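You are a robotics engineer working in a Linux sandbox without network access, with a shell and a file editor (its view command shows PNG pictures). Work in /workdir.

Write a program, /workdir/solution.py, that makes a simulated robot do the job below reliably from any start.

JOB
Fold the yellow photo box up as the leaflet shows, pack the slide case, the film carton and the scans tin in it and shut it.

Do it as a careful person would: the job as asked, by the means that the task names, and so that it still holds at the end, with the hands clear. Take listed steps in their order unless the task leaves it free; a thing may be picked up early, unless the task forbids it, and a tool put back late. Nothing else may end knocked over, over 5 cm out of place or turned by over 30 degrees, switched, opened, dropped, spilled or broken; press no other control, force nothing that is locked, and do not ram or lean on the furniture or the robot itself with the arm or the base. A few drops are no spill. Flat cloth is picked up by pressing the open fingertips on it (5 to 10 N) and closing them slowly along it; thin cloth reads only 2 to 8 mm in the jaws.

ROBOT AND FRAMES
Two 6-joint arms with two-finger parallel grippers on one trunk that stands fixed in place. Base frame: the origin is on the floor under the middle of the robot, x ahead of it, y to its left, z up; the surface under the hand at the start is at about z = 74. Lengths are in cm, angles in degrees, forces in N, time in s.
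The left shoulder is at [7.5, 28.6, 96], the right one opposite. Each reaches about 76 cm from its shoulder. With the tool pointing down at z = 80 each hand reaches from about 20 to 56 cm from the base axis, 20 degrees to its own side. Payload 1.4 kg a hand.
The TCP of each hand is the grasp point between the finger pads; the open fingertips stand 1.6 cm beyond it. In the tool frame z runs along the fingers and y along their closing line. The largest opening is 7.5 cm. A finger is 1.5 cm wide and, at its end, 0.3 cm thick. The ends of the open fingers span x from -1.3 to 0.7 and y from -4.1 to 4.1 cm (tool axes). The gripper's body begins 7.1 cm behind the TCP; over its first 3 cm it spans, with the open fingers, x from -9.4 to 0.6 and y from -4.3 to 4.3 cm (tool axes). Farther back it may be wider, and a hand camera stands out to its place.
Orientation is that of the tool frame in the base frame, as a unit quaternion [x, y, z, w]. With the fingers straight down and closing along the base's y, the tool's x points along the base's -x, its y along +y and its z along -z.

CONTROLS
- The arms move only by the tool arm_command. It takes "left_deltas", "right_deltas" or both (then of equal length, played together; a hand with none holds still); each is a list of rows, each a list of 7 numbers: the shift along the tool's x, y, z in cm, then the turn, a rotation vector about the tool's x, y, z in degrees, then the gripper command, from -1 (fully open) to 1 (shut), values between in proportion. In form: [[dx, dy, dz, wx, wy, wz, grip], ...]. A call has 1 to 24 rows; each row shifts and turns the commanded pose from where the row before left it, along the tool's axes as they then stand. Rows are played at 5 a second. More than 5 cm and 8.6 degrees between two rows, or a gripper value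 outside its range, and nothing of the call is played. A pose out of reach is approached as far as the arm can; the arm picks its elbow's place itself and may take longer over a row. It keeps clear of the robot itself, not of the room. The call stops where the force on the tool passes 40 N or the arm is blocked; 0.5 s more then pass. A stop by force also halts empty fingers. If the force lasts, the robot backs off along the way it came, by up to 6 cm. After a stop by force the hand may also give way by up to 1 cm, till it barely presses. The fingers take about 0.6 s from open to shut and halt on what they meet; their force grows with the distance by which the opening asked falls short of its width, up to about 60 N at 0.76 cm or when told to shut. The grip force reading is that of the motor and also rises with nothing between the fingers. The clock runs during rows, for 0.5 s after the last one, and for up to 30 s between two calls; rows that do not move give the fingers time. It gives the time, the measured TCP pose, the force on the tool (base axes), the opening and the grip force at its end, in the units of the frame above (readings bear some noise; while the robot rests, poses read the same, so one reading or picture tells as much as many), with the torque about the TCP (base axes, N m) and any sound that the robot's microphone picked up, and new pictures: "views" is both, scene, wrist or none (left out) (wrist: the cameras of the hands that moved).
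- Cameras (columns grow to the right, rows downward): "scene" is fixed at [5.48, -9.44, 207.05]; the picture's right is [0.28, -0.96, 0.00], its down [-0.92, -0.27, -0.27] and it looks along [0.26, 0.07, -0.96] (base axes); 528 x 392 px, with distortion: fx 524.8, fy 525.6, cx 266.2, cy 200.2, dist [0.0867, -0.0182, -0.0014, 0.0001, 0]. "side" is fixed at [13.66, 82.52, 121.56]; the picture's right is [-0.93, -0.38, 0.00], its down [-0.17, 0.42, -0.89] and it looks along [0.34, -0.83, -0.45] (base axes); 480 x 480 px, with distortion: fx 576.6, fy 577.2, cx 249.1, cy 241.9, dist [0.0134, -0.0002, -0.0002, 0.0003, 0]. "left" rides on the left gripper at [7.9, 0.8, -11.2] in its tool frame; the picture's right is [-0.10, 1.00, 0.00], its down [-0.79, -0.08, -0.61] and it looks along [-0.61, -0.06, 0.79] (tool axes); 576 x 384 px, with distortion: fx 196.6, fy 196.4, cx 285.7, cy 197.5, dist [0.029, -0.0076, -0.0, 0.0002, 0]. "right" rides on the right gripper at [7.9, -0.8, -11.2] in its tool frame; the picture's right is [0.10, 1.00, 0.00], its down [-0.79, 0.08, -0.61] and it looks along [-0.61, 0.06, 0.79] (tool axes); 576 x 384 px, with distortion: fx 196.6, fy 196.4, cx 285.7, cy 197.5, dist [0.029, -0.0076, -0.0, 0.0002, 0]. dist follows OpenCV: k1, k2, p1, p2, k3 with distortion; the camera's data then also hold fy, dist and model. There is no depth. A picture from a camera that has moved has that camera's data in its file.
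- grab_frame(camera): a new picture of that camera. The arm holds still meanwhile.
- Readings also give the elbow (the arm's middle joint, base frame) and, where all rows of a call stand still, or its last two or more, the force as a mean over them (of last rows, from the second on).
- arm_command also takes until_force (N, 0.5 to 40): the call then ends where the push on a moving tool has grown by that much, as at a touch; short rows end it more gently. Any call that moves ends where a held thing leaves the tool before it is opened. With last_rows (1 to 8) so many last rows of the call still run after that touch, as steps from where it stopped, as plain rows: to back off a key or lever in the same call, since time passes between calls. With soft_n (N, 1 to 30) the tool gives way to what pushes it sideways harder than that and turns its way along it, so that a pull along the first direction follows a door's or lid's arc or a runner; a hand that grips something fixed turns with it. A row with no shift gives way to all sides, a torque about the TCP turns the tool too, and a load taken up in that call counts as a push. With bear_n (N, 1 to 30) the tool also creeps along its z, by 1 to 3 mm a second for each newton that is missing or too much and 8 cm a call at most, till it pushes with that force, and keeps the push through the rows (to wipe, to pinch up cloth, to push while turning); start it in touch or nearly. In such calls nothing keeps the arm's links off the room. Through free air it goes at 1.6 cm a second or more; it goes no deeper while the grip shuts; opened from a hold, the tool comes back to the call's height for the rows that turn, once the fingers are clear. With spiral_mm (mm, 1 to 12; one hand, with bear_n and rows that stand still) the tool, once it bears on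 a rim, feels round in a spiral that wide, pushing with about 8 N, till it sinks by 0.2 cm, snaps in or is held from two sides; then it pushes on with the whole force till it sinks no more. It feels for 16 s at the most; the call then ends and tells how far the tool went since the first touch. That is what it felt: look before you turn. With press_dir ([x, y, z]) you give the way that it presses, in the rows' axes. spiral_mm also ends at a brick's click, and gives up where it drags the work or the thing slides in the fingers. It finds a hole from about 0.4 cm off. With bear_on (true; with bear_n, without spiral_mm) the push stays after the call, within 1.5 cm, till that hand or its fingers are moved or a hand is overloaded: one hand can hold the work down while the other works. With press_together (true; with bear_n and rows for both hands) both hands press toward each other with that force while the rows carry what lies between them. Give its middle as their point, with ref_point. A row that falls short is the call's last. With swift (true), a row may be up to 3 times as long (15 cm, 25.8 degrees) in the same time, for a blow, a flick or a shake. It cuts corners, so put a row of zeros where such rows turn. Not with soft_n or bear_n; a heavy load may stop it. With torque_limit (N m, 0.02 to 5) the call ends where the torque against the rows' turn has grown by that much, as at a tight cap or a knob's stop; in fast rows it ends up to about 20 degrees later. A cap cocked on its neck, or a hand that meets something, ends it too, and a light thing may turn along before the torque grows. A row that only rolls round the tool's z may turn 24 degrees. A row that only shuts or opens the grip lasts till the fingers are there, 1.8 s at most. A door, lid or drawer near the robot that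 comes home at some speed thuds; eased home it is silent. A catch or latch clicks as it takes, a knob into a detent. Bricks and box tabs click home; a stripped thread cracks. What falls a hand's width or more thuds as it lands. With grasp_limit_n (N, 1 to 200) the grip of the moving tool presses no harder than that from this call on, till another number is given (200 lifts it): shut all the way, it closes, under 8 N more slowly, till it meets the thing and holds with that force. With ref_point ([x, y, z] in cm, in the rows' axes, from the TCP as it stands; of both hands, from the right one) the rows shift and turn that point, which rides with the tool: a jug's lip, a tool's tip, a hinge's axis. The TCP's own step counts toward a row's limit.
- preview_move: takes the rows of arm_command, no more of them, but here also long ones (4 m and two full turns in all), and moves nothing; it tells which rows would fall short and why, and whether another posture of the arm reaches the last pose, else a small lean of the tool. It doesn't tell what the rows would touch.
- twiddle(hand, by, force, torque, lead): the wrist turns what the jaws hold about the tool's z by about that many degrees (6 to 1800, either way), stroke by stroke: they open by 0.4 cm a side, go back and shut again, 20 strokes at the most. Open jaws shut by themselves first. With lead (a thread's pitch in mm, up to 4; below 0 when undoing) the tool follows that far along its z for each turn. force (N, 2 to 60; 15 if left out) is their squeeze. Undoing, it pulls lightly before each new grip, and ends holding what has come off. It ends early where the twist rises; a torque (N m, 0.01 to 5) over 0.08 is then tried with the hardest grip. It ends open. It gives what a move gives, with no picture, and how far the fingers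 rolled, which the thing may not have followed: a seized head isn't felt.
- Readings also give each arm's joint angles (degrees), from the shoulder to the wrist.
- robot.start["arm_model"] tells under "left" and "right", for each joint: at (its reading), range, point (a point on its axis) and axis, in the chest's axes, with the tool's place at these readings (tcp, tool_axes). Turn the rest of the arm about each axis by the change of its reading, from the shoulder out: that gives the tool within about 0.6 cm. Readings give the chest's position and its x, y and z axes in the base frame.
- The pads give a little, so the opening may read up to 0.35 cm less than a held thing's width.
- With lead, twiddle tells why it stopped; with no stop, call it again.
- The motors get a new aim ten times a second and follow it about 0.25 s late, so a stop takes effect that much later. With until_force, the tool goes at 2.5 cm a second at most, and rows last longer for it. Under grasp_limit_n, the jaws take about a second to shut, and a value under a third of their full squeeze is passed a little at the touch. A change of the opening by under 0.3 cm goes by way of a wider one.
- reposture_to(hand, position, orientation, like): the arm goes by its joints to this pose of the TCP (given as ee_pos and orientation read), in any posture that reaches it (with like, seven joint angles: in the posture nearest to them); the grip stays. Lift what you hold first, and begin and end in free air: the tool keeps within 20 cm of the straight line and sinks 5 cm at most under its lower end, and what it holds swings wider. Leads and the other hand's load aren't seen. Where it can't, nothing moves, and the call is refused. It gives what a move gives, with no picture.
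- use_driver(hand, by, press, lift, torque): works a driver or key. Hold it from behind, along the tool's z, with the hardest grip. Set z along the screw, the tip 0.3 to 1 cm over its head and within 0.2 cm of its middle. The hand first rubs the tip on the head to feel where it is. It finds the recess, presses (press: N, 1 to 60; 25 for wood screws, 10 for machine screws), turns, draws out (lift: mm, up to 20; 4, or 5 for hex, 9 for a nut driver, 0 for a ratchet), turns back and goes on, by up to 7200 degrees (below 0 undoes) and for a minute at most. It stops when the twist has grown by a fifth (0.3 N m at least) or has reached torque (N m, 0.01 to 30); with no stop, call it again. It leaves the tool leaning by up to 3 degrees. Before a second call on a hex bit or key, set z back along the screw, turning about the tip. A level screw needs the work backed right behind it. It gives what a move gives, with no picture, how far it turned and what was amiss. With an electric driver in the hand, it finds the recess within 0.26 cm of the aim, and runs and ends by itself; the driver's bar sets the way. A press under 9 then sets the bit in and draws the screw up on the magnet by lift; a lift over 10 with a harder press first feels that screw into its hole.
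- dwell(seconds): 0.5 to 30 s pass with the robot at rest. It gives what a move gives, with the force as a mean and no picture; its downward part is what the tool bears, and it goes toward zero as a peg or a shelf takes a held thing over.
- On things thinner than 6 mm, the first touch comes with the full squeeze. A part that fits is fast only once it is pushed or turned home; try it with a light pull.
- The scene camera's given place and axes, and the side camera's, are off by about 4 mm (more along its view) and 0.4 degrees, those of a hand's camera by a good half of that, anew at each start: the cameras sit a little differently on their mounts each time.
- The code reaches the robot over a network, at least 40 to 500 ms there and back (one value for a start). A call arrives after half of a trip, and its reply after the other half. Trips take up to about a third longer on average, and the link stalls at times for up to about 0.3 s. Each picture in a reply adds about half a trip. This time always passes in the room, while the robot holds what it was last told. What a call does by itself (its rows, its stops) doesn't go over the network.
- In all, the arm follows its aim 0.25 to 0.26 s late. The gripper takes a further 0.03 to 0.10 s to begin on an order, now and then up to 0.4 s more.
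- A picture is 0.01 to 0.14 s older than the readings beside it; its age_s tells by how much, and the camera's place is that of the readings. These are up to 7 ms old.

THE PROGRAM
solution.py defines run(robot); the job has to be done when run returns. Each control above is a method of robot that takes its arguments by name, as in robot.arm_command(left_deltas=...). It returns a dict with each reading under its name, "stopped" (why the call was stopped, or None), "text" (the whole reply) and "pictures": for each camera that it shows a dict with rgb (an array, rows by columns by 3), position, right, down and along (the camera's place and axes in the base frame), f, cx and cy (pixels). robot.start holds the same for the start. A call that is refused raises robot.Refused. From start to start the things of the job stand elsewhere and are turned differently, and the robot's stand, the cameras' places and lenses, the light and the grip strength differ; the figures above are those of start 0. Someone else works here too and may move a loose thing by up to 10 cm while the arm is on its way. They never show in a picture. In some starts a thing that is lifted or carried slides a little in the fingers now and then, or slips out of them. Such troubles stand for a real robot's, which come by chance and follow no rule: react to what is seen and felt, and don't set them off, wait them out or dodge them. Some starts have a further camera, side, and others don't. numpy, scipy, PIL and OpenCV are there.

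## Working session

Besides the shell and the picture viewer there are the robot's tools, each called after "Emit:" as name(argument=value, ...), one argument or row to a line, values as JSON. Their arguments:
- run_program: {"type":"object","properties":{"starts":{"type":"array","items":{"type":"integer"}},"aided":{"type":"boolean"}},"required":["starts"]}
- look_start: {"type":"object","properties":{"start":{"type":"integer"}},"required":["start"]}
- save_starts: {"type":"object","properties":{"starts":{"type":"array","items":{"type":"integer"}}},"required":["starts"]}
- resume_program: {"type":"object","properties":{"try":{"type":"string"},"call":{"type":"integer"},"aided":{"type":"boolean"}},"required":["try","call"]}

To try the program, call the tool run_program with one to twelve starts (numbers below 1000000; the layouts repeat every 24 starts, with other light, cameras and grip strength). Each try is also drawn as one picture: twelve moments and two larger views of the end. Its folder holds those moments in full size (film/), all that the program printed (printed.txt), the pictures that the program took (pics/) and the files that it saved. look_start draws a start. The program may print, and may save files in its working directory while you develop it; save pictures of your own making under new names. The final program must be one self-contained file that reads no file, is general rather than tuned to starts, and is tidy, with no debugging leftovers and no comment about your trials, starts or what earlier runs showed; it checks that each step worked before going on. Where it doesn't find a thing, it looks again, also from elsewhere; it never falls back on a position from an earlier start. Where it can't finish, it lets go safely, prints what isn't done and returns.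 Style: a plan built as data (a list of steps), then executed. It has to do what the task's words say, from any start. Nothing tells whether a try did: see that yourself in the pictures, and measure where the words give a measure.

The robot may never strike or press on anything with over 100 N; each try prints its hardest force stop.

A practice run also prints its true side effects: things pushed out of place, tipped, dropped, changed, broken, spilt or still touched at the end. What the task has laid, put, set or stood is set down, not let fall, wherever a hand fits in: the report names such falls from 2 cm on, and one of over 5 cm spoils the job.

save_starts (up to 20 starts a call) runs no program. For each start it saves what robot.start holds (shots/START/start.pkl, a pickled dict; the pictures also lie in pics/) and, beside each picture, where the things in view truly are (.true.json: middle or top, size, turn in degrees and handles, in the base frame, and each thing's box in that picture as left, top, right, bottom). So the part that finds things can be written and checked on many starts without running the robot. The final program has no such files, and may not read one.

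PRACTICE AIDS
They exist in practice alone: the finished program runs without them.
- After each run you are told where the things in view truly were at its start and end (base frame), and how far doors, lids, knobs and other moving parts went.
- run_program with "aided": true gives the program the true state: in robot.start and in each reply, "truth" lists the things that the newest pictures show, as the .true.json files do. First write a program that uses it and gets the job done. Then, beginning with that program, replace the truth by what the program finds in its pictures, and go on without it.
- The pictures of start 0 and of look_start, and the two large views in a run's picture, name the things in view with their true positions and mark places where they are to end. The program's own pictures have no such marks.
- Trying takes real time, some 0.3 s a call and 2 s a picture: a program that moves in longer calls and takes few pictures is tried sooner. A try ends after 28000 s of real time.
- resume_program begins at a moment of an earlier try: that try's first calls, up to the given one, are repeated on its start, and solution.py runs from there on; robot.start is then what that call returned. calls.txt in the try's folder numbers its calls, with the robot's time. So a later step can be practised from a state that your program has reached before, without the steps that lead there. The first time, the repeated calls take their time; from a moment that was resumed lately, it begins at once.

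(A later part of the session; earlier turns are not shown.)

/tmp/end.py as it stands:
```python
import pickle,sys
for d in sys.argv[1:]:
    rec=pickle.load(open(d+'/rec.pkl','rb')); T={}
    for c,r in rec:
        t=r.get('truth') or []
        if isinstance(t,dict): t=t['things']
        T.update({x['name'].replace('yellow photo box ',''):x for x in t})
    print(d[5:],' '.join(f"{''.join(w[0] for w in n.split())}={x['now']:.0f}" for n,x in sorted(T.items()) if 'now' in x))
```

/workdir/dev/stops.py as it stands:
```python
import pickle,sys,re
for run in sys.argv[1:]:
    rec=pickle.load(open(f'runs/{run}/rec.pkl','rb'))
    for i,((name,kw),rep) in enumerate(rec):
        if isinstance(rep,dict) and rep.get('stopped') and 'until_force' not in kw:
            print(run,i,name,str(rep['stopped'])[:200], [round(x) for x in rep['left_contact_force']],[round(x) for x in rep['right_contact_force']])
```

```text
truly, at the start (base frame, cm): yellow photo box middle [33.5, 5.9, 74.1], turned -9.0 degrees; slide case middle [34.4, -20.0, 75.1], turned 19.0 degrees; yellow photo box inside top [33.5, 6.1, 74.3], turned -9.0 degrees; film carton middle [58.0, -15.9, 75.9], turned 160.0 degrees; scans tin middle [49.2, -23.4, 74.9], turned 42.0 degrees; yellow photo box left side middle [22.3, 7.8, 74.1], turned to -0.0 degrees (shut 90.0, open 0.0); yellow photo box left front ear middle [20.7, -2.3, 74.1], turned to -0.0 degrees (shut 90.0, open 0.0); yellow photo box front wall middle [31.8, -4.2, 74.1], turned to -0.0 degrees (shut 90.0, open 0.0); yellow photo box wall top middle [31.3, -7.2, 74.1], turned to -0.0 degrees (shut 90.0, open 0.0); yellow photo box left back ear middle [24.0, 17.9, 74.1], turned to 0.0 degrees (shut 90.0, open 0.0); yellow photo box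 back wall middle [35.2, 16.1, 74.1], turned to -0.0 degrees (shut 90.0, open 0.0); yellow photo box inner wall middle [30.9, -10.1, 74.1], turned to -0.0 degrees (shut 90.0, open 0.0); yellow photo box right side middle [44.7, 4.1, 74.1], turned to -0.0 degrees (shut 90.0, open 0.0); yellow photo box right front ear middle [43.0, -6.0, 74.1], turned to -0.0 degrees (shut 90.0, open 0.0); yellow photo box right back ear middle [46.3, 14.2, 74.1], turned to 0.0 degrees (shut 90.0, open 0.0); yellow photo box left lid wing middle [26.7, 27.8, 74.1], turned to 0.0 degrees (shut 90.0, open 0.0)
truly, at the end (base frame, cm): yellow photo box middle [37.1, 5.4, 74.1], turned 4.0 degrees; slide case middle [33.3, 5.5, 75.4], turned 94.0 degrees; yellow photo box inside top [37.0, 5.6, 74.3], turned 4.0 degrees; film carton middle [40.2, 9.2, 76.2], turned -176.0 degrees; scans tin middle [40.8, 3.3, 75.2], turned 46.0 degrees; yellow photo box left back ear middle [30.8, 12.2, 76.8], turned to 91.7 degrees (shut 90.0, open 0.0); yellow photo box back wall middle [36.5, 13.1, 76.8], turned to 88.0 degrees (shut 90.0, open 0.0); yellow photo box right back ear middle [42.2, 13.1, 76.8], turned to 90.2 degrees (shut 90.0, open 0.0); yellow photo box lid middle [37.0, 6.1, 79.1], turned to 94.7 degrees (shut 90.0, open 0.0); yellow photo box left lid wing middle [28.9, 5.2, 77.1], turned to 91.4 degrees (shut 90.0, open 0.0); yellow photo box left side middle [28.4, 4.8, 76.8], turned to 89.8 degrees (shut 90.0, open 0.0)
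truly, parts that move: yellow photo box left side turns from 90 (shut) to 0 (open) degrees: -0 at the start, -0 to 139.6 on the way, 89.8 at the end; yellow photo box left front ear turns from 90 (shut) to 0 (open) degrees: -0 at the start, -10.4 to 172 on the way, 89.6 at the end; yellow photo box front wall turns from 90 (shut) to 0 (open) degrees: -0 at the start, -0.3 to 90.6 on the way, 89.6 at the end; yellow photo box wall top turns from 90 (shut) to 0 (open) degrees: -0 at the start, -0.7 to 80 on the way, 79.1 at the end; yellow photo box left back ear turns from 90 (shut) to 0 (open) degrees: 0 at the start, -10.4 to 167.3 on the way, 91.7 at the end; yellow photo box back wall turns from 90 (shut) to 0 (open) degrees: -0 at the start, -1.2 to 90.6 on the way, 88 at the end; yellow photo box inner wall turns from 90 (shut) to 0 (open) degrees: -0 at the start, -0.1 to 127.7 on the way, 100 at the end; yellow photo box right side turns from 90 (shut) to 0 (open) degrees: -0 at the start, -0 to 141.8 on the way, 89.7 at the end
The box is folded, packed and shut.

start 217: the program ran to its end; ended at 1030 s after 486 calls; force stops 0; side effects: none; picture: runs/061_start217/film.png
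truly, at the start (base frame, cm): yellow photo box middle [43.2, 7.8, 74.1], turned -19.0 degrees; slide case middle [55.5, -15.4, 75.1], turned 57.0 degrees; yellow photo box inside top [43.3, 8.0, 74.3], turned -19.0 degrees; film carton middle [42.4, -25.9, 75.9], turned -18.0 degrees; scans tin middle [32.9, -29.0, 74.9], turned 31.0 degrees; yellow photo box inner wall middle [38.0, -7.6, 74.1], turned to -0.0 degrees (shut 90.0, open 0.0); yellow photo box left front ear middle [29.2, 1.7, 74.1], turned to -0.0 degrees (shut 90.0, open 0.0); yellow photo box wall top middle [38.9, -4.8, 74.1], turned to -0.0 degrees (shut 90.0, open 0.0); yellow photo box left side middle [32.5, 11.5, 74.1], turned to -0.0 degrees (shut 90.0, open 0.0); yellow photo box front wall middle [39.9, -2.0, 74.1], turned to -0.0 degrees (shut 90.0, open 0.0); yellow photo box right front ear middle [50.6, -5.5, 74.1], turned to -0.0 degrees (shut 90.0, open 0.0); yellow photo box left back ear middle [35.8, 21.2, 74.1], turned to 0.0 degrees (shut 90.0, open 0.0); yellow photo box back wall middle [46.5, 17.6, 74.1], turned to -0.0 degrees (shut 90.0, open 0.0); yellow photo box right side middle [53.9, 4.2, 74.1], turned to -0.0 degrees (shut 90.0, open 0.0); yellow photo box left lid wing middle [40.1, 30.5, 74.1], turned to 0.0 degrees (shut 90.0, open 0.0); yellow photo box right back ear middle [57.2, 13.9, 74.1], turned to 0.0 degrees (shut 90.0, open 0.0)
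truly, at the end (base frame, cm): yellow photo box middle [36.9, 5.9, 74.1], turned 4.0 degrees; slide case middle [33.7, 6.6, 75.4], turned 95.0 degrees; yellow photo box inside top [36.8, 6.1, 74.3], turned 4.0 degrees; film carton middle [40.2, 9.5, 76.2], turned 4.0 degrees; scans tin middle [40.8, 3.9, 75.2], turned 37.0 degrees; yellow photo box left back ear middle [30.6, 12.7, 76.8], turned to 91.7 degrees (shut 90.0, open 0.0); yellow photo box back wall middle [36.3, 13.6, 76.8], turned to 88.0 degrees (shut 90.0, open 0.0); yellow photo box right back ear middle [42.0, 13.5, 76.8], turned to 91.8 degrees (shut 90.0, open 0.0); yellow photo box lid middle [36.8, 6.6, 79.1], turned to 94.7 degrees (shut 90.0, open 0.0); yellow photo box left lid wing middle [28.7, 5.7, 77.1], turned to 91.7 degrees (shut 90.0, open 0.0); yellow photo box left side middle [28.2, 5.2, 76.8], turned to 89.8 degrees (shut 90.0, open 0.0)
truly, parts that move: yellow photo box inner wall turns from 90 (shut) to 0 (open) degrees: -0 at the start, -0.1 to 124.2 on the way, 98.6 at the end; yellow photo box left front ear turns from 90 (shut) to 0 (open) degrees: -0 at the start, -24.2 to 171.2 on the way, 89.6 at the end; yellow photo box wall top turns from 90 (shut) to 0 (open) degrees: -0 at the start, -0.3 to 81.4 on the way, 80.5 at the end; yellow photo box left side turns from 90 (shut) to 0 (open) degrees: -0 at the start, -0 to 144.9 on the way, 89.8 at the end; yellow photo box front wall turns from 90 (shut) to 0 (open) degrees: -0 at the start, -0.2 to 90.7 on the way, 89.5 at the end; yellow photo box right front ear turns from 90 (shut) to 0 (open) degrees: -0 at the start, -8.1 to 171.5 on the way, 89.6 at the end; yellow photo box left back ear turns from 90 (shut)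 to 0 (open) degrees: 0 at the start, -24.2 to 169.4 on the way, 91.7 at the end; yellow photo box back wall turns from 90 (shut) to 0 (open) degrees: -0 at the start, -0.8 to 90.6 on the way, 88 at the end
The box is folded, packed and shut.

start 218: the program ran to its end; ended at 985 s after 550 calls; force stops 1, the hardest at 45 N; side effects: none; picture: runs/061_start218/film.png
truly, at the start (base frame, cm): yellow photo box middle [39.6, 16.5, 74.1], turned 10.0 degrees; slide case middle [30.3, -11.8, 75.1], turned 111.0 degrees; yellow photo box inside top [39.6, 16.6, 74.3], turned 10.0 degrees; film carton middle [42.8, -9.4, 75.9], turned 8.0 degrees; scans tin middle [24.3, -2.4, 74.9], turned -4.0 degrees; yellow photo box left side middle [28.5, 14.5, 74.1], turned to -0.0 degrees (shut 90.0, open 0.0); yellow photo box back wall middle [37.8, 26.6, 74.1], turned to -0.0 degrees (shut 90.0, open 0.0); yellow photo box left back ear middle [26.7, 24.5, 74.1], turned to 0.0 degrees (shut 90.0, open 0.0); yellow photo box front wall middle [41.5, 6.3, 74.1], turned to -0.0 degrees (shut 90.0, open 0.0); yellow photo box left front ear middle [30.3, 4.4, 74.1], turned to -0.0 degrees (shut 90.0, open 0.0); yellow photo box right side middle [50.8, 18.5, 74.1], turned to -0.0 degrees (shut 90.0, open 0.0); yellow photo box inner wall middle [42.5, 0.5, 74.1], turned to -0.0 degrees (shut 90.0, open 0.0); yellow photo box wall top middle [42.0, 3.4, 74.1], turned to -0.0 degrees (shut 90.0, open 0.0); yellow photo box right back ear middle [48.9, 28.6, 74.1], turned to 0.0 degrees (shut 90.0, open 0.0); yellow photo box lid middle [36.1, 36.3, 74.1], turned to 0.0 degrees (shut 90.0, open 0.0); yellow photo box left lid wing middle [26.0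, 34.8, 74.1], turned to 0.0 degrees (shut 90.0, open 0.0)
truly, at the end (base frame, cm): yellow photo box middle [34.0, 9.1, 74.1], turned 1.0 degrees; slide case middle [30.5, 9.1, 75.4], turned -89.0 degrees; yellow photo box inside top [34.0, 9.3, 74.3], turned 1.0 degrees; film carton middle [37.3, 12.3, 76.2], turned 0.0 degrees; scans tin middle [37.8, 6.6, 75.2], turned -3.0 degrees; yellow photo box left back ear middle [28.2, 16.3, 76.8], turned to 91.3 degrees (shut 90.0, open 0.0); yellow photo box back wall middle [33.9, 16.8, 76.8], turned to 89.2 degrees (shut 90.0, open 0.0); yellow photo box right back ear middle [39.7, 16.5, 76.8], turned to 89.6 degrees (shut 90.0, open 0.0); yellow photo box lid middle [34.0, 9.7, 79.1], turned to 93.5 degrees (shut 90.0, open 0.0); yellow photo box left lid wing middle [25.9, 9.3, 77.1], turned to 91.7 degrees (shut 90.0, open 0.0); yellow photo box left side middle [25.4, 9.0, 76.8], turned to 89.7 degrees (shut 90.0, open 0.0); yellow photo box right lid wing middle [42.1, 9.5, 77.1], turned to 95.0 degrees (shut 90.0, open 0.0); yellow photo box right side middle [42.7, 9.2, 76.8], turned to 89.6 degrees (shut 90.0, open 0.0)
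truly, parts that move: yellow photo box left side turns from 90 (shut) to 0 (open) degrees: -0 at the start, -0 to 139.4 on the way, 89.7 at the end; yellow photo box back wall turns from 90 (shut) to 0 (open) degrees: -0 at the start, -1.4 to 90.6 on the way, 89.2 at the end; yellow photo box left back ear turns from 90 (shut) to 0 (open) degrees: 0 at the start, -9.8 to 169.2 on the way, 91.3 at the end; yellow photo box front wall turns from 90 (shut) to 0 (open) degrees: -0 at the start, -0.2 to 90.6 on the way, 89.6 at the end; yellow photo box left front ear turns from 90 (shut) to 0 (open) degrees: -0 at the start, -9.8 to 172 on the way, 89.6 at the end; yellow photo box right side turns from 90 (shut) to 0 (open) degrees: -0 at the start, -0 to 146.9 on the way, 89.6 at the end; yellow photo box inner wall turns from 90 (shut) to 0 (open) degrees: -0 at the start, -0 to 121.5 on the way, 100 at the end; yellow photo box wall top turns from 90 (shut) to 0 (open) degrees: -0 at the start, -0.6 to 80.3 on the way, 79.1 at the end
The box is folded, packed and shut.

start 219: the program ran to its end; ended at 1018 s after 570 calls; force stops 1, the hardest at 40 N; side effects: none; picture: runs/061_start219/film.png
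truly, at the start (base frame, cm): yellow photo box middle [39.9, -0.2, 74.1], turned -16.0 degrees; slide case middle [57.2, -26.7, 75.1], turned 80.0 degrees; yellow photo box inside top [39.9, -0.1, 74.3], turned -16.0 degrees; film carton middle [66.8, -15.3, 75.9], turned 178.0 degrees; scans tin middle [40.9, -25.2, 74.9], turned 67.0 degrees; yellow photo box left side middle [29.0, 2.9, 74.1], turned to -0.0 degrees (shut 90.0, open 0.0); yellow photo box inner wall middle [35.3, -15.8, 74.1], turned to -0.0 degrees (shut 90.0, open 0.0); yellow photo box wall top middle [36.1, -13.0, 74.1], turned to -0.0 degrees (shut 90.0, open 0.0); yellow photo box left back ear middle [31.9, 12.8, 74.1], turned to 0.0 degrees (shut 90.0, open 0.0); yellow photo box left front ear middle [26.1, -6.9, 74.1], turned to -0.0 degrees (shut 90.0, open 0.0); yellow photo box front wall middle [37.0, -10.2, 74.1], turned to -0.0 degrees (shut 90.0, open 0.0); yellow photo box right front ear middle [47.8, -13.3, 74.1], turned to -0.0 degrees (shut 90.0, open 0.0); yellow photo box back wall middle [42.8, 9.7, 74.1], turned to -0.0 degrees (shut 90.0, open 0.0); yellow photo box left lid wing middle [35.8, 22.3, 74.1], turned to 0.0 degrees (shut 90.0, open 0.0); yellow photo box lid middle [45.5, 19.1, 74.1], turned to 0.0 degrees (shut 90.0, open 0.0); yellow photo box right side middle [50.7, -3.4, 74.1], turned to -0.0 degrees (shut 90.0, open 0.0)
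truly, at the end (base frame, cm): yellow photo box middle [36.1, 5.8, 74.1], turned 3.0 degrees; slide case middle [32.6, 6.1, 75.4], turned 94.0 degrees; yellow photo box inside top [36.0, 6.0, 74.3], turned 3.0 degrees; film carton middle [39.5, 9.5, 76.2], turned -176.0 degrees; scans tin middle [39.7, 3.7, 75.2], turned -109.0 degrees; yellow photo box left back ear middle [30.0, 12.6, 76.8], turned to 92.9 degrees (shut 90.0, open 0.0); yellow photo box back wall middle [35.7, 13.5, 76.8], turned to 88.4 degrees (shut 90.0, open 0.0); yellow photo box right back ear middle [41.4, 13.4, 76.8], turned to 89.5 degrees (shut 90.0, open 0.0); yellow photo box lid middle [36.0, 6.4, 79.1], turned to 94.1 degrees (shut 90.0, open 0.0); yellow photo box left lid wing middle [27.9, 5.8, 77.1], turned to 91.8 degrees (shut 90.0, open 0.0); yellow photo box left side middle [27.4, 5.3, 76.8], turned to 89.8 degrees (shut 90.0, open 0.0)
truly, parts that move: yellow photo box left side turns from 90 (shut) to 0 (open) degrees: -0 at the start, -0 to 143.3 on the way, 89.8 at the end; yellow photo box inner wall turns from 90 (shut) to 0 (open) degrees: -0 at the start, -0 to 127.2 on the way, 99.1 at the end; yellow photo box wall top turns from 90 (shut) to 0 (open) degrees: -0 at the start, -0.8 to 80.8 on the way, 80 at the end; yellow photo box left back ear turns from 90 (shut) to 0 (open) degrees: 0 at the start, -19.7 to 169.6 on the way, 92.9 at the end; yellow photo box left front ear turns from 90 (shut) to 0 (open) degrees: -0 at the start, -19.8 to 172 on the way, 89.6 at the end; yellow photo box front wall turns from 90 (shut) to 0 (open) degrees: -0 at the start, -0.3 to 90.5 on the way, 89.6 at the end; yellow photo box right front ear turns from 90 (shut) to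 0 (open) degrees: -0 at the start, -24.5 to 168.8 on the way, 89.6 at the end; yellow photo box back wall turns from 90 (shut) to 0 (open) degrees: -0 at the start, -1.1 to 90.6 on the way, 88.4 at the end
The box is folded, packed and shut.

start 220: the program ran to its end; ended at 1147 s after 602 calls; force stops 1, the hardest at 40 N; side effects: none; picture: runs/061_start220/film.png
truly, at the start (base frame, cm): yellow photo box middle [46.4, 6.8, 74.1], turned -10.0 degrees; slide case middle [43.4, -26.5, 75.1], turned -178.0 degrees; yellow photo box inside top [46.4, 7.0, 74.3], turned -10.0 degrees; film carton middle [68.9, -16.6, 75.9], turned 145.0 degrees; scans tin middle [48.6, -15.7, 74.9], turned 83.0 degrees; yellow photo box left side middle [35.3, 8.9, 74.1], turned to -0.0 degrees (shut 90.0, open 0.0); yellow photo box left back ear middle [37.1, 18.9, 74.1], turned to 0.0 degrees (shut 90.0, open 0.0); yellow photo box left front ear middle [33.4, -1.2, 74.1], turned to -0.0 degrees (shut 90.0, open 0.0); yellow photo box inner wall middle [43.5, -9.2, 74.1], turned to -0.0 degrees (shut 90.0, open 0.0); yellow photo box back wall middle [48.3, 17.0, 74.1], turned to -0.0 degrees (shut 90.0, open 0.0); yellow photo box wall top middle [44.0, -6.3, 74.1], turned to -0.0 degrees (shut 90.0, open 0.0); yellow photo box left lid wing middle [40.0, 28.8, 74.1], turned to 0.0 degrees (shut 90.0, open 0.0); yellow photo box front wall middle [44.5, -3.3, 74.1], turned to -0.0 degrees (shut 90.0, open 0.0); yellow photo box lid middle [50.0, 26.6, 74.1], turned to 0.0 degrees (shut 90.0, open 0.0); yellow photo box right front ear middle [55.7, -5.3, 74.1], turned to -0.0 degrees (shut 90.0, open 0.0); yellow photo box right side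 middle [57.5, 4.8, 74.1], turned to -0.0 degrees (shut 90.0, open 0.0)
truly, at the end (base frame, cm): yellow photo box middle [41.4, 5.0, 74.1], turned -3.0 degrees; slide case middle [38.0, 5.2, 75.4], turned -93.0 degrees; yellow photo box inside top [41.4, 5.2, 74.3], turned -3.0 degrees; film carton middle [45.0, 8.4, 76.2], turned 176.0 degrees; scans tin middle [45.0, 2.1, 75.2], turned 141.0 degrees; yellow photo box left back ear middle [36.1, 12.5, 76.8], turned to 92.3 degrees (shut 90.0, open 0.0); yellow photo box back wall middle [41.8, 12.8, 76.8], turned to 88.6 degrees (shut 90.0, open 0.0); yellow photo box left lid wing middle [33.3, 5.9, 77.1], turned to 91.8 degrees (shut 90.0, open 0.0); yellow photo box right back ear middle [47.5, 12.1, 76.8], turned to 89.5 degrees (shut 90.0, open 0.0); yellow photo box left side middle [32.8, 5.5, 76.8], turned to 89.8 degrees (shut 90.0, open 0.0); yellow photo box lid middle [41.4, 5.7, 79.1], turned to 94.1 degrees (shut 90.0, open 0.0)
truly, parts that move: yellow photo box left side turns from 90 (shut) to 0 (open) degrees: -0 at the start, -0 to 142.7 on the way, 89.8 at the end; yellow photo box left back ear turns from 90 (shut) to 0 (open) degrees: 0 at the start, -13.3 to 169.1 on the way, 92.3 at the end; yellow photo box left front ear turns from 90 (shut) to 0 (open) degrees: -0 at the start, -13.3 to 168.4 on the way, 89.6 at the end; yellow photo box inner wall turns from 90 (shut) to 0 (open) degrees: -0 at the start, -0.1 to 121.2 on the way, 99.2 at the end; yellow photo box back wall turns from 90 (shut) to 0 (open) degrees: -0 at the start, -1.2 to 90.6 on the way, 88.6 at the end; yellow photo box wall top turns from 90 (shut) to 0 (open) degrees: -0 at the start, -1.5 to 80.8 on the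 way, 80 at the end; yellow photo box left lid wing turns from 90 (shut) to 0 (open) degrees: 0 at the start, 0 to 159.3 on the way, 91.8 at the end; yellow photo box front wall turns from 90 (shut) to 0 (open) degrees: -0 at the start, -0.7 to 90.6 on the way, 89.6 at the end
The box is folded, packed and shut.

start 221: the program ran to its end; ended at 891 s after 472 calls; force stops 1, the hardest at 44 N; side effects: none; picture: runs/061_start221/film.png
truly, at the start (base frame, cm): yellow photo box middle [41.3, 11.0, 74.1], turned -24.0 degrees; slide case middle [32.2, -14.4, 75.1], turned 19.0 degrees; yellow photo box inside top [41.4, 11.1, 74.3], turned -24.0 degrees; film carton middle [49.3, -25.3, 75.9], turned 8.0 degrees; scans tin middle [39.1, -34.0, 74.9], turned 122.0 degrees; yellow photo box left front ear middle [26.8, 6.3, 74.1], turned to -0.0 degrees (shut 90.0, open 0.0); yellow photo box left side middle [31.0, 15.6, 74.1], turned to -0.0 degrees (shut 90.0, open 0.0); yellow photo box front wall middle [37.1, 1.5, 74.1], turned to -0.0 degrees (shut 90.0, open 0.0); yellow photo box wall top middle [35.8, -1.2, 74.1], turned to -0.0 degrees (shut 90.0, open 0.0); yellow photo box inner wall middle [34.6, -3.9, 74.1], turned to -0.0 degrees (shut 90.0, open 0.0); yellow photo box left back ear middle [35.3, 25.0, 74.1], turned to 0.0 degrees (shut 90.0, open 0.0); yellow photo box right front ear middle [47.4, -3.1, 74.1], turned to -0.0 degrees (shut 90.0, open 0.0); yellow photo box back wall middle [45.6, 20.4, 74.1], turned to -0.0 degrees (shut 90.0, open 0.0); yellow photo box right side middle [51.6, 6.3, 74.1], turned to -0.0 degrees (shut 90.0, open 0.0); yellow photo box right back ear middle [55.9, 15.6, 74.1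], turned to 0.0 degrees (shut 90.0, open 0.0); yellow photo box left lid wing middle [40.5, 33.8, 74.1], turned to 0.0 degrees (shut 90.0, open 0.0)
truly, at the end (base frame, cm): yellow photo box middle [38.4, 3.8, 74.1], turned 7.0 degrees; slide case middle [34.7, 3.8, 75.4], turned -83.0 degrees; yellow photo box inside top [38.4, 3.9, 74.3], turned 7.0 degrees; film carton middle [41.3, 7.7, 76.2], turned 6.0 degrees; scans tin middle [43.0, 1.6, 75.2], turned -140.0 degrees; yellow photo box left back ear middle [31.8, 10.3, 76.8], turned to 89.5 degrees (shut 90.0, open 0.0); yellow photo box back wall middle [37.4, 11.4, 76.8], turned to 88.6 degrees (shut 90.0, open 0.0); yellow photo box right back ear middle [43.2, 11.7, 76.8], turned to 91.6 degrees (shut 90.0, open 0.0); yellow photo box left front ear middle [33.7, -4.3, 76.8], turned to 89.6 degrees (shut 90.0, open 0.0); yellow photo box lid middle [38.3, 4.4, 79.1], turned to 94.0 degrees (shut 90.0, open 0.0); yellow photo box wall top middle [39.4, -3.5, 79.5], turned to 81.5 degrees (shut 90.0, open 0.0); yellow photo box left lid wing middle [30.3, 3.1, 77.1], turned to 92.8 degrees (shut 90.0, open 0.0); yellow photo box left side middle [29.8, 2.6, 76.8], turned to 89.6 degrees (shut 90.0, open 0.0)
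truly, parts that move: yellow photo box left front ear turns from 90 (shut) to 0 (open) degrees: -0 at the start, -7.9 to 165.7 on the way, 89.6 at the end; yellow photo box left side turns from 90 (shut) to 0 (open) degrees: -0 at the start, -0 to 138.8 on the way, 89.6 at the end; yellow photo box front wall turns from 90 (shut) to 0 (open) degrees: -0 at the start, -0.3 to 91.5 on the way, 89.5 at the end; yellow photo box wall top turns from 90 (shut) to 0 (open) degrees: -0 at the start, -1.1 to 82 on the way, 81.5 at the end; yellow photo box inner wall turns from 90 (shut) to 0 (open) degrees: -0 at the start, -0.1 to 109.5 on the way, 97.7 at the end; yellow photo box left back ear turns from 90 (shut) to 0 (open) degrees: 0 at the start, -7.8 to 162 on the way, 89.5 at the end; yellow photo box right front ear turns from 90 (shut) to 0 (open) degrees: -0 at the start, -20.4 to 165.8 on the way, 89.6 at the end; yellow photo box back wall turns from 90 (shut) to 0 (open) degrees: -0 at the start, -1 to 90.5 on the way, 88.6 at the end
The box is folded, packed and shut.
```

```bash
cd /workdir; rm -rf src_061; cp -r src src_061; python3 /tmp/end.py runs/061_start*; grep -H "RECOVER\|REFUSED\|CRASH" runs/061_start*/log.txt | sed 's/runs.061_start//;s/.log.txt//' | cut -c1-170; python3 dev/stops.py $(ls -d runs/061_* | sed 's/runs.//') | cut -c1-170 | head -40
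```

```text
061_start200 bw=89 fw=90 iw=98 lbe=92 lfe=90 llw=92 ls=90 l=94 lf=86 rbe=90 rfe=90 rlw=95 rs=90 wt=81
061_start203 bw=88 fw=90 iw=100 lbe=90 lfe=90 llw=92 ls=90 l=95 lf=85 rbe=90 rfe=90 rlw=95 rs=90 wt=79
061_start212 bw=88 fw=90 iw=99 lbe=91 lfe=90 llw=92 ls=90 l=95 lf=85 rbe=90 rfe=90 rlw=96 rs=90 wt=80
061_start213 bw=88 fw=90 iw=101 lbe=92 lfe=90 llw=91 ls=90 l=94 lf=86 rbe=90 rfe=90 rlw=96 rs=90 wt=78
061_start214 bw=88 fw=90 iw=99 lbe=90 lfe=90 llw=92 ls=90 l=94 lf=86 rbe=90 rfe=90 rlw=96 rs=90 wt=80
061_start215 bw=88 fw=90 iw=92 lbe=92 lfe=90 llw=92 ls=90 l=94 lf=86 rbe=90 rfe=90 rlw=91 rs=90 wt=88
061_start216 bw=88 fw=90 iw=100 lbe=92 lfe=90 llw=91 ls=90 l=95 lf=85 rbe=90 rfe=90 rlw=95 rs=90 wt=79
061_start217 bw=88 fw=90 iw=99 lbe=92 lfe=90 llw=92 ls=90 l=95 lf=85 rbe=92 rfe=90 rlw=98 rs=90 wt=80
061_start218 bw=89 fw=90 iw=100 lbe=91 lfe=90 llw=92 ls=90 l=94 lf=87 rbe=90 rfe=90 rlw=95 rs=90 wt=79
061_start219 bw=88 fw=90 iw=99 lbe=93 lfe=90 llw=92 ls=90 l=94 lf=86 rbe=90 rfe=90 rlw=95 rs=90 wt=80
061_start220 bw=89 fw=90 iw=99 lbe=92 lfe=90 llw=92 ls=90 l=94 lf=86 rbe=90 rfe=90 rlw=95 rs=90 wt=80
061_start221 bw=89 fw=90 iw=98 lbe=90 lfe=90 llw=93 ls=90 l=94 lf=86 rbe=92 rfe=90 rlw=96 rs=90 wt=82
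200:* RECOVER ['the right hand met something on its way']
200:* RECOVER ['the right hand met something on its way']
200:* RECOVER ['the box was not seen']
200:* RECOVER ['the lid does not stay shut']
203:* RECOVER ['the left side does not stay up']
203:* RECOVER ['the flap does not go in']
215:* RECOVER ['the hand cannot follow the left side']
216:* RECOVER ['the left side does not stay up']
216:* RECOVER ['the jaws have not taken the slide case well']
218:* RECOVER ['the right side does not stay up']
061_start200 67 arm_command stopped in row 12 (left hand): the arm was blocked (hand on something outside); the commanded pose is now the measured one [1, 1, 6] [0, 0, 0]
061_start200 276 arm_command stopped in row 5 (right hand): the force on the tool passed its limit at 41 N (the readings are from after the stop); the commanded pose is n
061_start200 291 arm_command stopped in row 5 (right hand): the force on the tool passed its limit at 64 N (the readings are from after the stop); the commanded pose is n
061_start200 400 arm_command stopped in row 5 (right hand): the held thing left the tool; the commanded pose is now the measured one [1, 0, 0] [3, 2, 5]
061_start203 82 arm_command stopped in row 10 (left hand): the force on the tool passed its limit at 40 N (the readings are from after the stop); the commanded pose is no
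061_start212 281 arm_command stopped in row 4 (right hand): the held thing left the tool; the commanded pose is now the measured one [0, -1, -1] [3, 3, 5]
061_start212 347 arm_command stopped in row 11 (left hand): the force on the tool passed its limit at 41 N (the readings are from after the stop); the commanded pose is n
061_start212 356 arm_command stopped in row 9 (left hand): the force on the tool passed its limit at 45 N (the readings are from after the stop); the commanded pose is no
061_start213 24 arm_command stopped in row 5 (left hand): the force on the tool passed its limit at 40 N (the readings are from after the stop); the commanded pose is now
061_start213 253 arm_command stopped in row 2 (right hand): the held thing left the tool; the commanded pose is now the measured one [0, 0, 0] [2, 2, 0]
061_start213 324 arm_command stopped in row 12 (left hand): the force on the tool passed its limit at 41 N (the readings are from after the stop); the commanded pose is n
061_start214 292 arm_command stopped in row 4 (right hand): the held thing left the tool; the commanded pose is now the measured one [0, -1, 0] [4, 2, 4]
061_start214 362 arm_command stopped in row 11 (left hand): the force on the tool passed its limit at 41 N (the readings are from after the stop); the commanded pose is n
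061_start215 325 arm_command stopped in row 12 (left hand): the arm was blocked; the commanded pose is now the measured one [1, -1, 2] [0, 0, 0]
061_start215 364 arm_command stopped in row 11 (left hand): the force on the tool passed its limit at 46 N (the readings are from after the stop); the commanded pose is n
061_start215 374 arm_command stopped in row 9 (left hand): the force on the tool passed its limit at 46 N (the readings are from after the stop); the commanded pose is no
061_start217 232 arm_command stopped in row 4 (right hand): the held thing left the tool; the commanded pose is now the measured one [0, 0, 0] [2, 2, 4]
061_start217 324 dwell stopped (left hand): the arm was blocked; the commanded pose is now the measured one [-6, 0, 14] [0, 0, 0]
061_start218 307 arm_command stopped in row 1 (right hand): the held thing left the tool; the commanded pose is now the measured one [0, 0, -1] [-1, 0, 1]
061_start218 390 arm_command stopped in row 11 (left hand): the force on the tool passed its limit at 45 N (the readings are from after the stop); the commanded pose is n
061_start219 25 arm_command stopped in row 7 (right hand): the force on the tool passed its limit at 40 N (the readings are from after the stop); the commanded pose is no
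061_start219 293 arm_command stopped in row 5 (right hand): the held thing left the tool; the commanded pose is now the measured one [0, 0, 0] [3, 3, 3]
061_start219 393 arm_command stopped in row 14 (left hand): the arm was blocked; the commanded pose is now the measured one [-3, 0, 8] [0, 0, -1]
061_start220 109 arm_command stopped in row 7 (left hand): the force on the tool passed its limit at 40 N (the readings are from after the stop); the commanded pose is no
061_start220 324 arm_command stopped in row 5 (right hand): the held thing left the tool; the commanded pose is now the measured one [0, 0, 0] [4, 1, 5]
061_start221 241 arm_command stopped in row 2 (right hand): the held thing left the tool; the commanded pose is now the measured one [0, 0, 0] [-1, 0, -1]
061_start221 316 arm_command stopped in row 14 (left hand): the force on the tool passed its limit at 44 N (the readings are from after the stop); the commanded pose is n
```

```bash
cd /workdir; awk '/^== fold the front wall up/{f=1} f{print; n++} n>44{exit}' runs/061_start200/log.txt | cut -c1-200; echo ......; grep -n "look\|stance\|RECOVER\|^==\|place" runs/061_start216/log.txt | head -40 | cut -c1-150; echo .....;  grep -n "look\|stance\|RECOVER\|^==\|place" runs/061_start218/log.txt | head -24 | cut -c1-150
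```

```text
== fold the front wall up call 265 t=557 LS=80 RS=66 LFE=95 RFE=97 LBE=95 RBE=89 IW=22
266 l [1.6 9.6 8.0] F[-0 -0 -1] g0.0 
  cost 4.4 0.4s
269 l [0.2 4.0 7.4] F[-2 1 -1] g0.0 
270 l [-0.2 4.2 0.4] F[0 0 2] g0.0 
271 l [-0.3 4.2 0.2] F[-4 1 19] g0.0 
  stance right [  1.5  27.    8.  180. ] left
274 r a0.1 I[13.2 5.8] r-41 F[-1 0 0] g0.0 RFE=96
275 look right moved [-0.0 0.1 0.1] err [-0.1 -0.3 -0.2] 173 LS:67>67(80) 
276 r a0.7 I[13.3 0.8] r-42 F[3 8 12] g0.0 !stopped in row 5 (right hand): the force on the tool passed its limit at 41 N (the readings are from after the 
* RECOVER ['the right hand met something on its way']
277 l [0.5 3.7 8.9] F[1 1 -2] g0.0 
278 r [-2.1 -20.7 8.6] F[1 -1 -2] g0.0 
281 look scene moved [0.1 -0.0 0.2] err [0.0 -0.3 0.0] 548 LS:67>80(80) 
* things sl[71.4 -15.9 57.7]e[-0.1 -0.5 -1.3] fi[38.1 -25.9 -2.8]e[-0.3 -0.3 -2.8] sc[49.8 -28.5 0.0]e[-0.3 -0.6 -79.0]
  cost 7.1 0.3s
284 l [-0.2 4.1 7.4] F[-3 -0 1] g0.0 
285 l [-0.2 4.1 0.4] F[-0 0 6] g0.0 
286 l [-0.3 4.2 0.2] F[-3 2 19] g0.0 
  stance right [  1.5  36.    8.  180. ] left
289 r a0.0 I[13.2 5.8] r-41 F[0 0 2] g0.0 
290 look right moved [-0.2 0.0 -0.1] err [-0.2 -0.3 -0.1] 168 
291 r a0.5 I[13.4 0.8] r-41 F[5 5 5] g0.0 !stopped in row 5 (right hand): the force on the tool passed its limit at 64 N (the readings are from after the 
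* RECOVER ['the right hand met something on its way']
292 l [0.4 3.9 8.8] F[0 1 -1] g0.0 
293 r [-1.7 -20.8 8.8] F[0 -0 -2] g0.0 
296 look scene moved [0.1 -0.0 0.1] err [-0.1 -0.3 -0.1] 570 
* things sl[71.3 -15.9 57.7]e[-0.2 -0.5 -1.3] fi[38.0 -25.9 -1.4]e[-0.4 -0.3 -1.4] sc[49.8 -28.5 0.0]e[-0.3 -0.6 -79.0]
* things sl[71.2 -15.9 57.7]e[-0.3 -0.5 -1.3] fi[38.0 -25.9 0.0]e[-0.4 -0.3 0.0] sc[49.7 -28.4 0.0]e[-0.4 -0.5 -79.0]
* aside film carton right [36.0 -36.0 90.0] 4.8 tilt 0 skew 0
300 r [1.5 -27.0 6.6] F[-1 -0 0] g7.5 
* spot sl[71.2 -15.9 57.7]e[-0.3 -0.5 -1.3] fi[38.0 -26.1 -1.4]e[-0.4 -0.5 -1.4] sc[49.7 -28.4 0.0]e[-0.4 -0.5 -79.0]
302 r [1.6 -26.8 5.7] F[1 2 1] g7.5 
303 r [1.7 -26.8 1.7] F[1 0 1] g7.5 
304 r [1.8 -26.8 1.7] F[-1 -0 1] g3.8 fi=38.4,-25.7,75.9,179
305 r [2.7 -37.1 6.5] F[2 1 -2] g3.8 fi=36.4,-35.6,80.6,-88
306 r [2.6 -37.3 5.9] F[-2 1 0] g3.8 fi=36.3,-35.7,80.0,-88,t1
307 r [2.4 -37.2 1.8] F[0 -1 3] g3.8 fi=36.2,-35.6,75.9,-89
308 r [2.4 -37.2 1.8] F[-1 0 -0] g4.9 
309 r [2.4 -37.1 6.6] F[1 -0 -2] g4.9 
* spot sl[71.2 -15.9 57.7]e[-0.3 -0.5 -1.3] fi[36.1 -36.4 91.4]e[-0.1 -0.8 0.4] sc[49.7 -28.4 0.0]e[-0.4 -0.5 -79.0]
* aside scans tin right [52.0 -34.0 0.0] 4.8 tilt 0 skew 0
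312 r [14.1 -26.4 5.3] F[-2 -0 -0] g7.5 
* spot sl[71.2 -15.9 57.7]e[-0.3 -0.5 -1.3] fi[36.1 -36.4 91.4]e[-0.1 -0.8 0.4] sc[49.9 -28.5 0.0]e[-0.2 -0.6 -79.0]
314 r [14.2 -26.4 2.7] F[-1 -0 1] g7.5 
......
3:== fold the right side up call 6 t=4
5:  stance left [ 0. -9.  0.  0.] 
8:10 look left moved [-0.2 0.1 -0.0] err [0.0 -0.2 -0.8] 161 
15:17 look left moved [-0.2 0.0 -0.4] err [-0.1 -0.3 -0.2] 145 RS:11>-0(0) 
23:25 look left moved [0.0 0.0 0.1] err [-0.1 -0.2 -0.2] 144 
32:34 look left moved [-0.4 0.3 -0.6] err [-0.1 -0.1 -0.8] 130 
41:43 look left moved [0.3 0.0 -0.4] err [0.0 0.0 -1.1] 137 RS:66>71(69) 
51:53 look left moved [-0.2 -0.2 0.5] err [-0.1 -0.1 -0.6] 134 RS:71>84(84) RFE:-7>1(-3) 
53:== fold the left side up call 54 t=115 RS=84
55:* place [40 4 -5] 8s
69:  stance left [ 0. -9.  8.  0.] 
71:72 look left moved [-0.0 -0.0 -0.0] err [-0.0 -0.3 -0.5] 124 
76:77 look left moved [0.2 -0.5 -0.3] err [0.1 -0.8 -0.3] 143 
79:  stance right [ -1.5 -27.    0.    0. ] 
81:81 look right moved [-0.1 0.1 0.1] err [-0.0 -0.7 -0.3] 197 
88:88 look right moved [-0.8 -0.1 -0.6] err [-0.0 -0.5 -0.8] 173 LS:11>3(0) 
95:95 look right moved [-0.3 -0.5 -0.5] err [0.0 -0.5 -0.3] 167 LS:11>3(0) 
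102:102 look right moved [-0.3 -0.4 -0.0] err [0.1 -0.5 -0.3] 170 LS:11>2(0) 
109:109 look right moved [-0.4 -0.6 0.2] err [-0.0 -0.5 -0.1] 167 
116:116 look right moved [-0.3 -0.3 0.4] err [0.0 -0.6 -0.8] 157 LS:31>23(24) 
124:124 look right moved [-0.3 -0.1 -0.3] err [0.1 -0.5 -1.1] 157 LS:50>40(39) 
132:132 look right moved [-0.3 -0.3 -0.4] err [-0.1 -0.7 -1.4] 170 
141:141 look right moved [-0.2 0.0 -0.3] err [-0.4 -0.5 -0.8] 165 LS:73>87(80) LBE:-7>-2(-1) 
142:* RECOVER ['the left side does not stay up']
145:145 look scene moved [0.2 0.2 0.9] err [-0.1 -0.3 0.1] 380 
148:* place [40 4 -5] 11s
149:  stance left [  0.   0.   0. 180.] 
151:150 look left moved [-0.0 0.1 0.2] err [-0.2 -0.3 0.4] 162 
156:155 look left moved [-0.3 0.1 0.6] err [-0.2 -0.1 0.6] 162 
159:  stance right [ -1.5 -27.    0.    0. ] 
161:159 look right moved [0.4 -0.0 -0.1] err [0.2 -0.2 0.4] 252 
162:160 look right moved [0.0 -0.0 -0.2] err [0.2 -0.2 0.3] 212 
171:169 look right moved [-0.1 -0.2 -0.4] err [0.1 -0.3 -0.1] 166 LFE:-7>-6(-1) LBE:-7>-9(-1) 
173:== lift the edge of the inner wall call 170 t=380 LS=81 RS=83
175:  stance left [  0.  27.   0. 180.] 
178:175 look left moved [0.1 0.0 0.4] err [0.2 -0.2 0.2] 129 LFE:-6>-6(-1) LBE:-9>-9(-1) 
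185:182 look left moved [-0.1 -0.3 -0.8] err [0.3 -0.2 -0.6] 89 IW:11>-0(0) LBE:-9>-9(-1) 
192:189 look left moved [-0.5 -0.4 0.6] err [-0.1 -0.4 1.1] 104 IW:11>-1(0) LBE:-9>-9(-1) 
200:197 look left moved [-0.1 -0.1 -0.1] err [-0.0 -0.4 1.0] 128 IW:11>6(7) LBE:-9>-9(-1) 
209:206 look left moved [-0.0 0.4 -0.1] err [0.1 -0.2 -0.2] 136 IW:30>23(23) LBE:-9>-9(-1) 
.....
3:== fold the right side up call 6 t=3
5:  stance left [-1.5  0.   0.   0. ] 
7:9 look left moved [-0.1 0.1 0.0] err [0.3 -0.0 0.6] 179 
15:17 look left moved [0.0 -0.1 -0.0] err [0.3 -0.0 0.6] 118 RS:11>0(10) 
23:25 look left moved [-0.1 -0.1 0.1] err [0.2 -0.1 0.6] 112 RS:11>0(15) 
31:33 look left moved [-0.1 -0.1 0.3] err [0.1 -0.2 0.9] 114 RS:11>-0(18) 
39:41 look left moved [-0.0 -0.0 0.1] err [-0.0 -0.2 1.1] 114 RS:11>-0(21) 
47:49 look left moved [0.1 0.1 -0.2] err [0.2 -0.0 0.8] 102 RS:11>21(23) 
56:58 look left moved [0.1 0.3 -0.2] err [0.1 0.3 0.6] 101 RS:33>37(39) 
65:67 look left moved [0.3 -0.1 -0.3] err [-0.0 0.2 -0.7] 92 
75:77 look left moved [0.5 0.1 0.6] err [0.2 0.3 -0.1] 111 RS:70>87(88) RFE:-7>-12(-12) 
76:* RECOVER ['the right side does not stay up']
79:81 look scene moved [0.0 -0.2 0.2] err [0.3 0.0 0.1] 387 
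82:  stance left [ 0. -9.  0.  0.] 
84:85 look left moved [-0.0 0.1 -0.0] err [0.3 0.1 0.1] 248 
85:86 look left moved [-0.0 0.1 0.0] err [0.3 0.2 0.1] 252 
87:== fold the left side up call 87 t=138 RS=88 RFE=-12 RBE=-12
89:  stance left [  0.  27.   0. 180.] 
91:90 look left moved [-0.1 -0.1 0.1] err [0.2 0.1 0.2] 164 
97:96 look left moved [-0.2 -0.1 -0.4] err [0.1 0.0 -0.2] 144 
103:102 look left moved [-0.1 0.1 -0.9] err [0.2 0.1 -0.0] 149 LS:32>27(26) 
110:109 look left moved [0.0 -0.0 0.4] err [0.1 -0.0 0.4] 157 LS:62>49(47) 
117:116 look left moved [-0.0 -0.2 -0.1] err [0.1 -0.2 0.3] 154 LFE:-7>-2(-0) 
125:124 look left moved [-0.1 -0.0 0.1] err [0.1 -0.1 0.3] 137 LS:74>87(82) LFE:-7>-7(0) LBE:-7>-5(0) 
```

```bash
cd /workdir; grep -H -o "passed its limit at [0-9]* N" runs/05[4-9]_*/log.txt runs/061_*/log.txt | awk -F'at ' '{split($2,a," "); if(a[1]>=50) print}' | sed 's/runs.//;s/.log.txt//' ; grep -h -o "passed its limit at [0-9]* N" runs/05[4-9]_*/log.txt runs/061_*/log.txt | wc -l; echo; awk '/^== shut the lid/{f=1} f{print}' runs/061_start200/log.txt | cut -c1-190 | grep -v "^[0-9]* l \[" | head -90
```

```text
057_start104:passed its limit at 55 N
057_start104:passed its limit at 55 N
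059_start115:passed its limit at 51 N
061_start200:passed its limit at 64 N
42

== shut the lid call 639 t=1316 LS=89 RS=89 LFE=90 RFE=90 LBE=94 RBE=89 FW=90 WT=82 IW=98 BW=38 FLAP=56 LW=92 RW=95
  cost 1.5 0.0s
642 r [-0.1 -13.7 8.5] F[-1 -1 0] g0.0 
643 look right moved [0.0 -0.0 0.0] err [0.1 -0.2 -0.4] 281 WT:76>76(82) 
644 r [0.1 -9.8 5.5] F[-2 -1 2] g0.0 
645 r [-0.0 -9.9 5.3] F[2 -1 -2] g0.0 
646 r [-0.1 -8.5 4.2] F[-3 -1 1] g0.0 
647 r [0.1 -8.3 4.4] F[-0 1 0] g0.0 
  stance left [  0.  -8.   0. 270.] right
649 l a-0.1 I[20.6 13.2] r-37 F[-1 -0 1] g0.0 / [0.1 -8.3 4.3][-2 -0 1] 
650 look left moved [-0.0 -0.0 0.0] err [0.1 -0.2 -0.4] 280 WT:76>76(82) 
651 l a-0.1 I[14.2 5.4] r-38 F[-0 0 1] g0.0 / [0.1 -8.3 4.3][-1 -1 2] 
652 l a-0.1 I[6.6 8.7] r-40 F[2 1 -2] g0.0 / [0.1 -8.3 4.3][-0 -1 1] BW=56 LID=0
653 l a0.0 I[2.1 10.9] r-40 F[3 1 -1] g0.0 / [0.1 -8.3 4.3][-0 -0 1] BW=80 LID=3
654 l a-0.2 I[-2.0 10.3] r-39 F[3 3 -1] g0.0 / [0.1 -8.4 4.3][0 -2 -0] BW=91 LID=23 B=42.8,4.3,-7 fi=46.8,7.0,76.2,-7 sc=46.3,1.5,75.3,71
655 l a-0.2 I[-3.1 9.7] r-38 F[-0 2 2] g0.0 / [0.1 -8.4 4.3][-0 -1 0] RBE=92 LID=35 B=42.8,4.2,-7 sl=39.3,4.8,75.4,-97 fi=46.8,6.9,76.2,-7 sc=46.3,1.4,75.3,71
656 l a-0.2 I[-3.7 9.0] r-38 F[-1 2 3] g0.0 / [0.1 -8.4 4.2][-1 -2 -0] LID=44 B=42.8,4.2,-8 sl=39.4,4.8,75.4,-97 fi=46.9,6.9,76.2,-7 sc=46.4,1.4,75.2,71
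657 l a-0.2 I[-4.2 8.5] r-39 F[-1 2 4] g0.0 / [0.1 -8.4 4.2][-0 -2 2] LID=52
658 r [-0.2 -12.4 11.9] F[1 0 -1] g0.0 / [-0.2 3.4 8.4][-1 1 4] 
659 look right moved [0.1 -0.2 -0.1] err [0.1 -0.3 0.4] 405 WT:76>76(82) 
660 l a-0.2 I[-4.5 7.5] r-38 F[-1 1 4] g0.0 / [-0.3 -12.3 11.8][1 0 -0] BW=90 LID=66
661 look right moved [-0.0 -0.0 0.0] err [0.0 -0.3 0.5] 308 WT:76>76(82) 
662 l a-0.2 I[-4.5 7.7] r-38 F[1 0 -0] g0.0 / [-0.2 -12.3 11.8][0 1 -1] LID=65
663 look right moved [-0.0 -0.0 0.0] err [0.0 -0.3 0.5] 306 WT:76>76(82) 
664 l a-0.1 I[-4.4 7.7] r-38 F[-2 0 1] g0.0 / [-0.2 -12.3 11.8][1 -1 -0] 
665 look right moved [0.0 -0.0 -0.0] err [0.0 -0.3 0.5] 306 WT:76>76(82) 
666 l a-0.1 I[-4.4 7.7] r-38 F[3 0 -0] g0.0 / [-0.2 -12.3 11.8][0 -0 0] 
* ajar lift 0.19
667 r [-0.1 -8.9 9.8] F[-2 -2 1] g0.0 / [-0.1 3.2 7.7][3 0 1] RBE=91
668 r [-0.1 -5.5 8.1] F[-3 -5 1] g0.0 / [-0.2 3.4 7.6][0 2 3] RBE=89 BW=87 LID=68 FLAP=115
669 l a-0.2 I[-4.6 7.3] r-38 F[-1 4 5] g0.0 / [-0.1 -5.9 7.1][-1 -3 2] RBE=90 BW=89 LID=71 FLAP=116
670 l a-0.2 I[-4.6 6.6] r-38 F[-1 3 5] g0.0 / [-0.2 -6.9 6.7][1 -2 1] BW=88 LID=81 FLAP=94
671 l a-0.1 I[-4.5 5.8] r-38 F[-1 1 7] g0.0 / [0.0 -9.7 6.5][2 2 -3] LBE=92 LID=92 FLAP=88
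672 r [-0.0 -12.4 11.7] F[0 1 -2] g0.0 / [-0.1 3.2 5.7][0 1 5] LID=93 FLAP=87
* decide True BW=87 LID=94 FLAP=88 
674 l a-0.1 I[-4.8 5.5] r-39 F[-1 1 9] g0.0 / [0.1 -12.5 11.9][0 -0 -1] LS=90 RS=90 LBE=93 RBE=91 WT=81 BW=89
675 l a-0.0 I[-4.9 5.5] r-39 F[-1 1 9] g0.0 / [0.1 -12.4 12.0][0 1 -1] RBE=90 B=42.9,4.1,-8 fi=47.0,6.8,76.2,-7 sc=46.4,1.3,75.2,71
676 l a-0.1 I[-4.6 6.6] r-38 F[1 0 -2] g0.0 / [0.1 -12.4 12.0][0 0 -1] LBE=92 BW=88 LID=94 FLAP=86 fi=46.9,6.9,76.2,-7 sc=46.4,1.4,75.2,71
677 l a0.1 I[-1.5 12.0] r-38 F[-0 0 -2] g0.0 / [0.1 -12.4 12.0][0 -1 -1] 
680 l a-21.8 I[28.3 21.2] r3 F[-1 -0 -1] g0.0 
* decide True BW=88 LID=70 FLAP=77 
* RECOVER ['the lid does not stay shut']
683 look scene moved [0.1 -0.1 0.0] err [0.2 -0.6 -0.0] 539 WT:76>76(81) BW:88>99(88) LID:70>78(94) FLAP:77>77(86) RS:91>95(90) 
* things 
* decide True BW=88 LID=92 FLAP=88 
  cost 0.9 0.0s
  stance left [  0.   0.   5. 270.] 
690 l a-0.2 I[-4.9 11.2] r-37 F[-2 -1 1] g0.0 
691 look left moved [0.1 0.0 0.1] err [0.1 -0.3 0.1] 338 RS:95>95(90) 
692 l a-0.5 I[-4.9 5.4] r-38 F[-3 5 12] g0.0 LBE=93 BW=90 LID=92 FLAP=88 sc=46.4,1.3,75.2,71
693 l a-0.4 I[-4.9 5.4] r-39 F[-6 4 12] g0.0 sl=39.4,4.7,75.4,-97 fi=47.0,6.8,76.2,-7
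694 l a-0.3 I[-5.0 5.4] r-39 F[-5 5 10] g0.0 RBE=91 B=43.0,4.0,-8 sl=39.5,4.6,75.4,-97 fi=47.0,6.7,76.2,-7 sc=46.5,1.2,75.2,71
695 l a0.0 I[-5.1 5.4] r-39 F[-2 1 10] g0.0 B=43.2,3.8,-8 sl=39.8,4.5,75.4,-98 fi=47.3,6.5,76.2,-8 sc=46.7,1.0,75.2,70
696 l a-0.0 I[-5.0 6.4] r-37 F[2 -0 -1] g0.0 LBE=92 RBE=90 BW=89 LID=94 FLAP=86
697 l a0.0 I[-1.8 11.8] r-37 F[0 -1 -2] g0.0 
700 l a-22.6 I[28.3 21.3] r-4 F[1 0 1] g0.0 
* decide True BW=89 LID=91 FLAP=88 
== END call 702 t=1504 LS=90 RS=90 LFE=90 RFE=90 LBE=92 RBE=90 FW=90 WT=81 IW=98 BW=89 LID=94 FLAP=86 LW=92 RW=95
```

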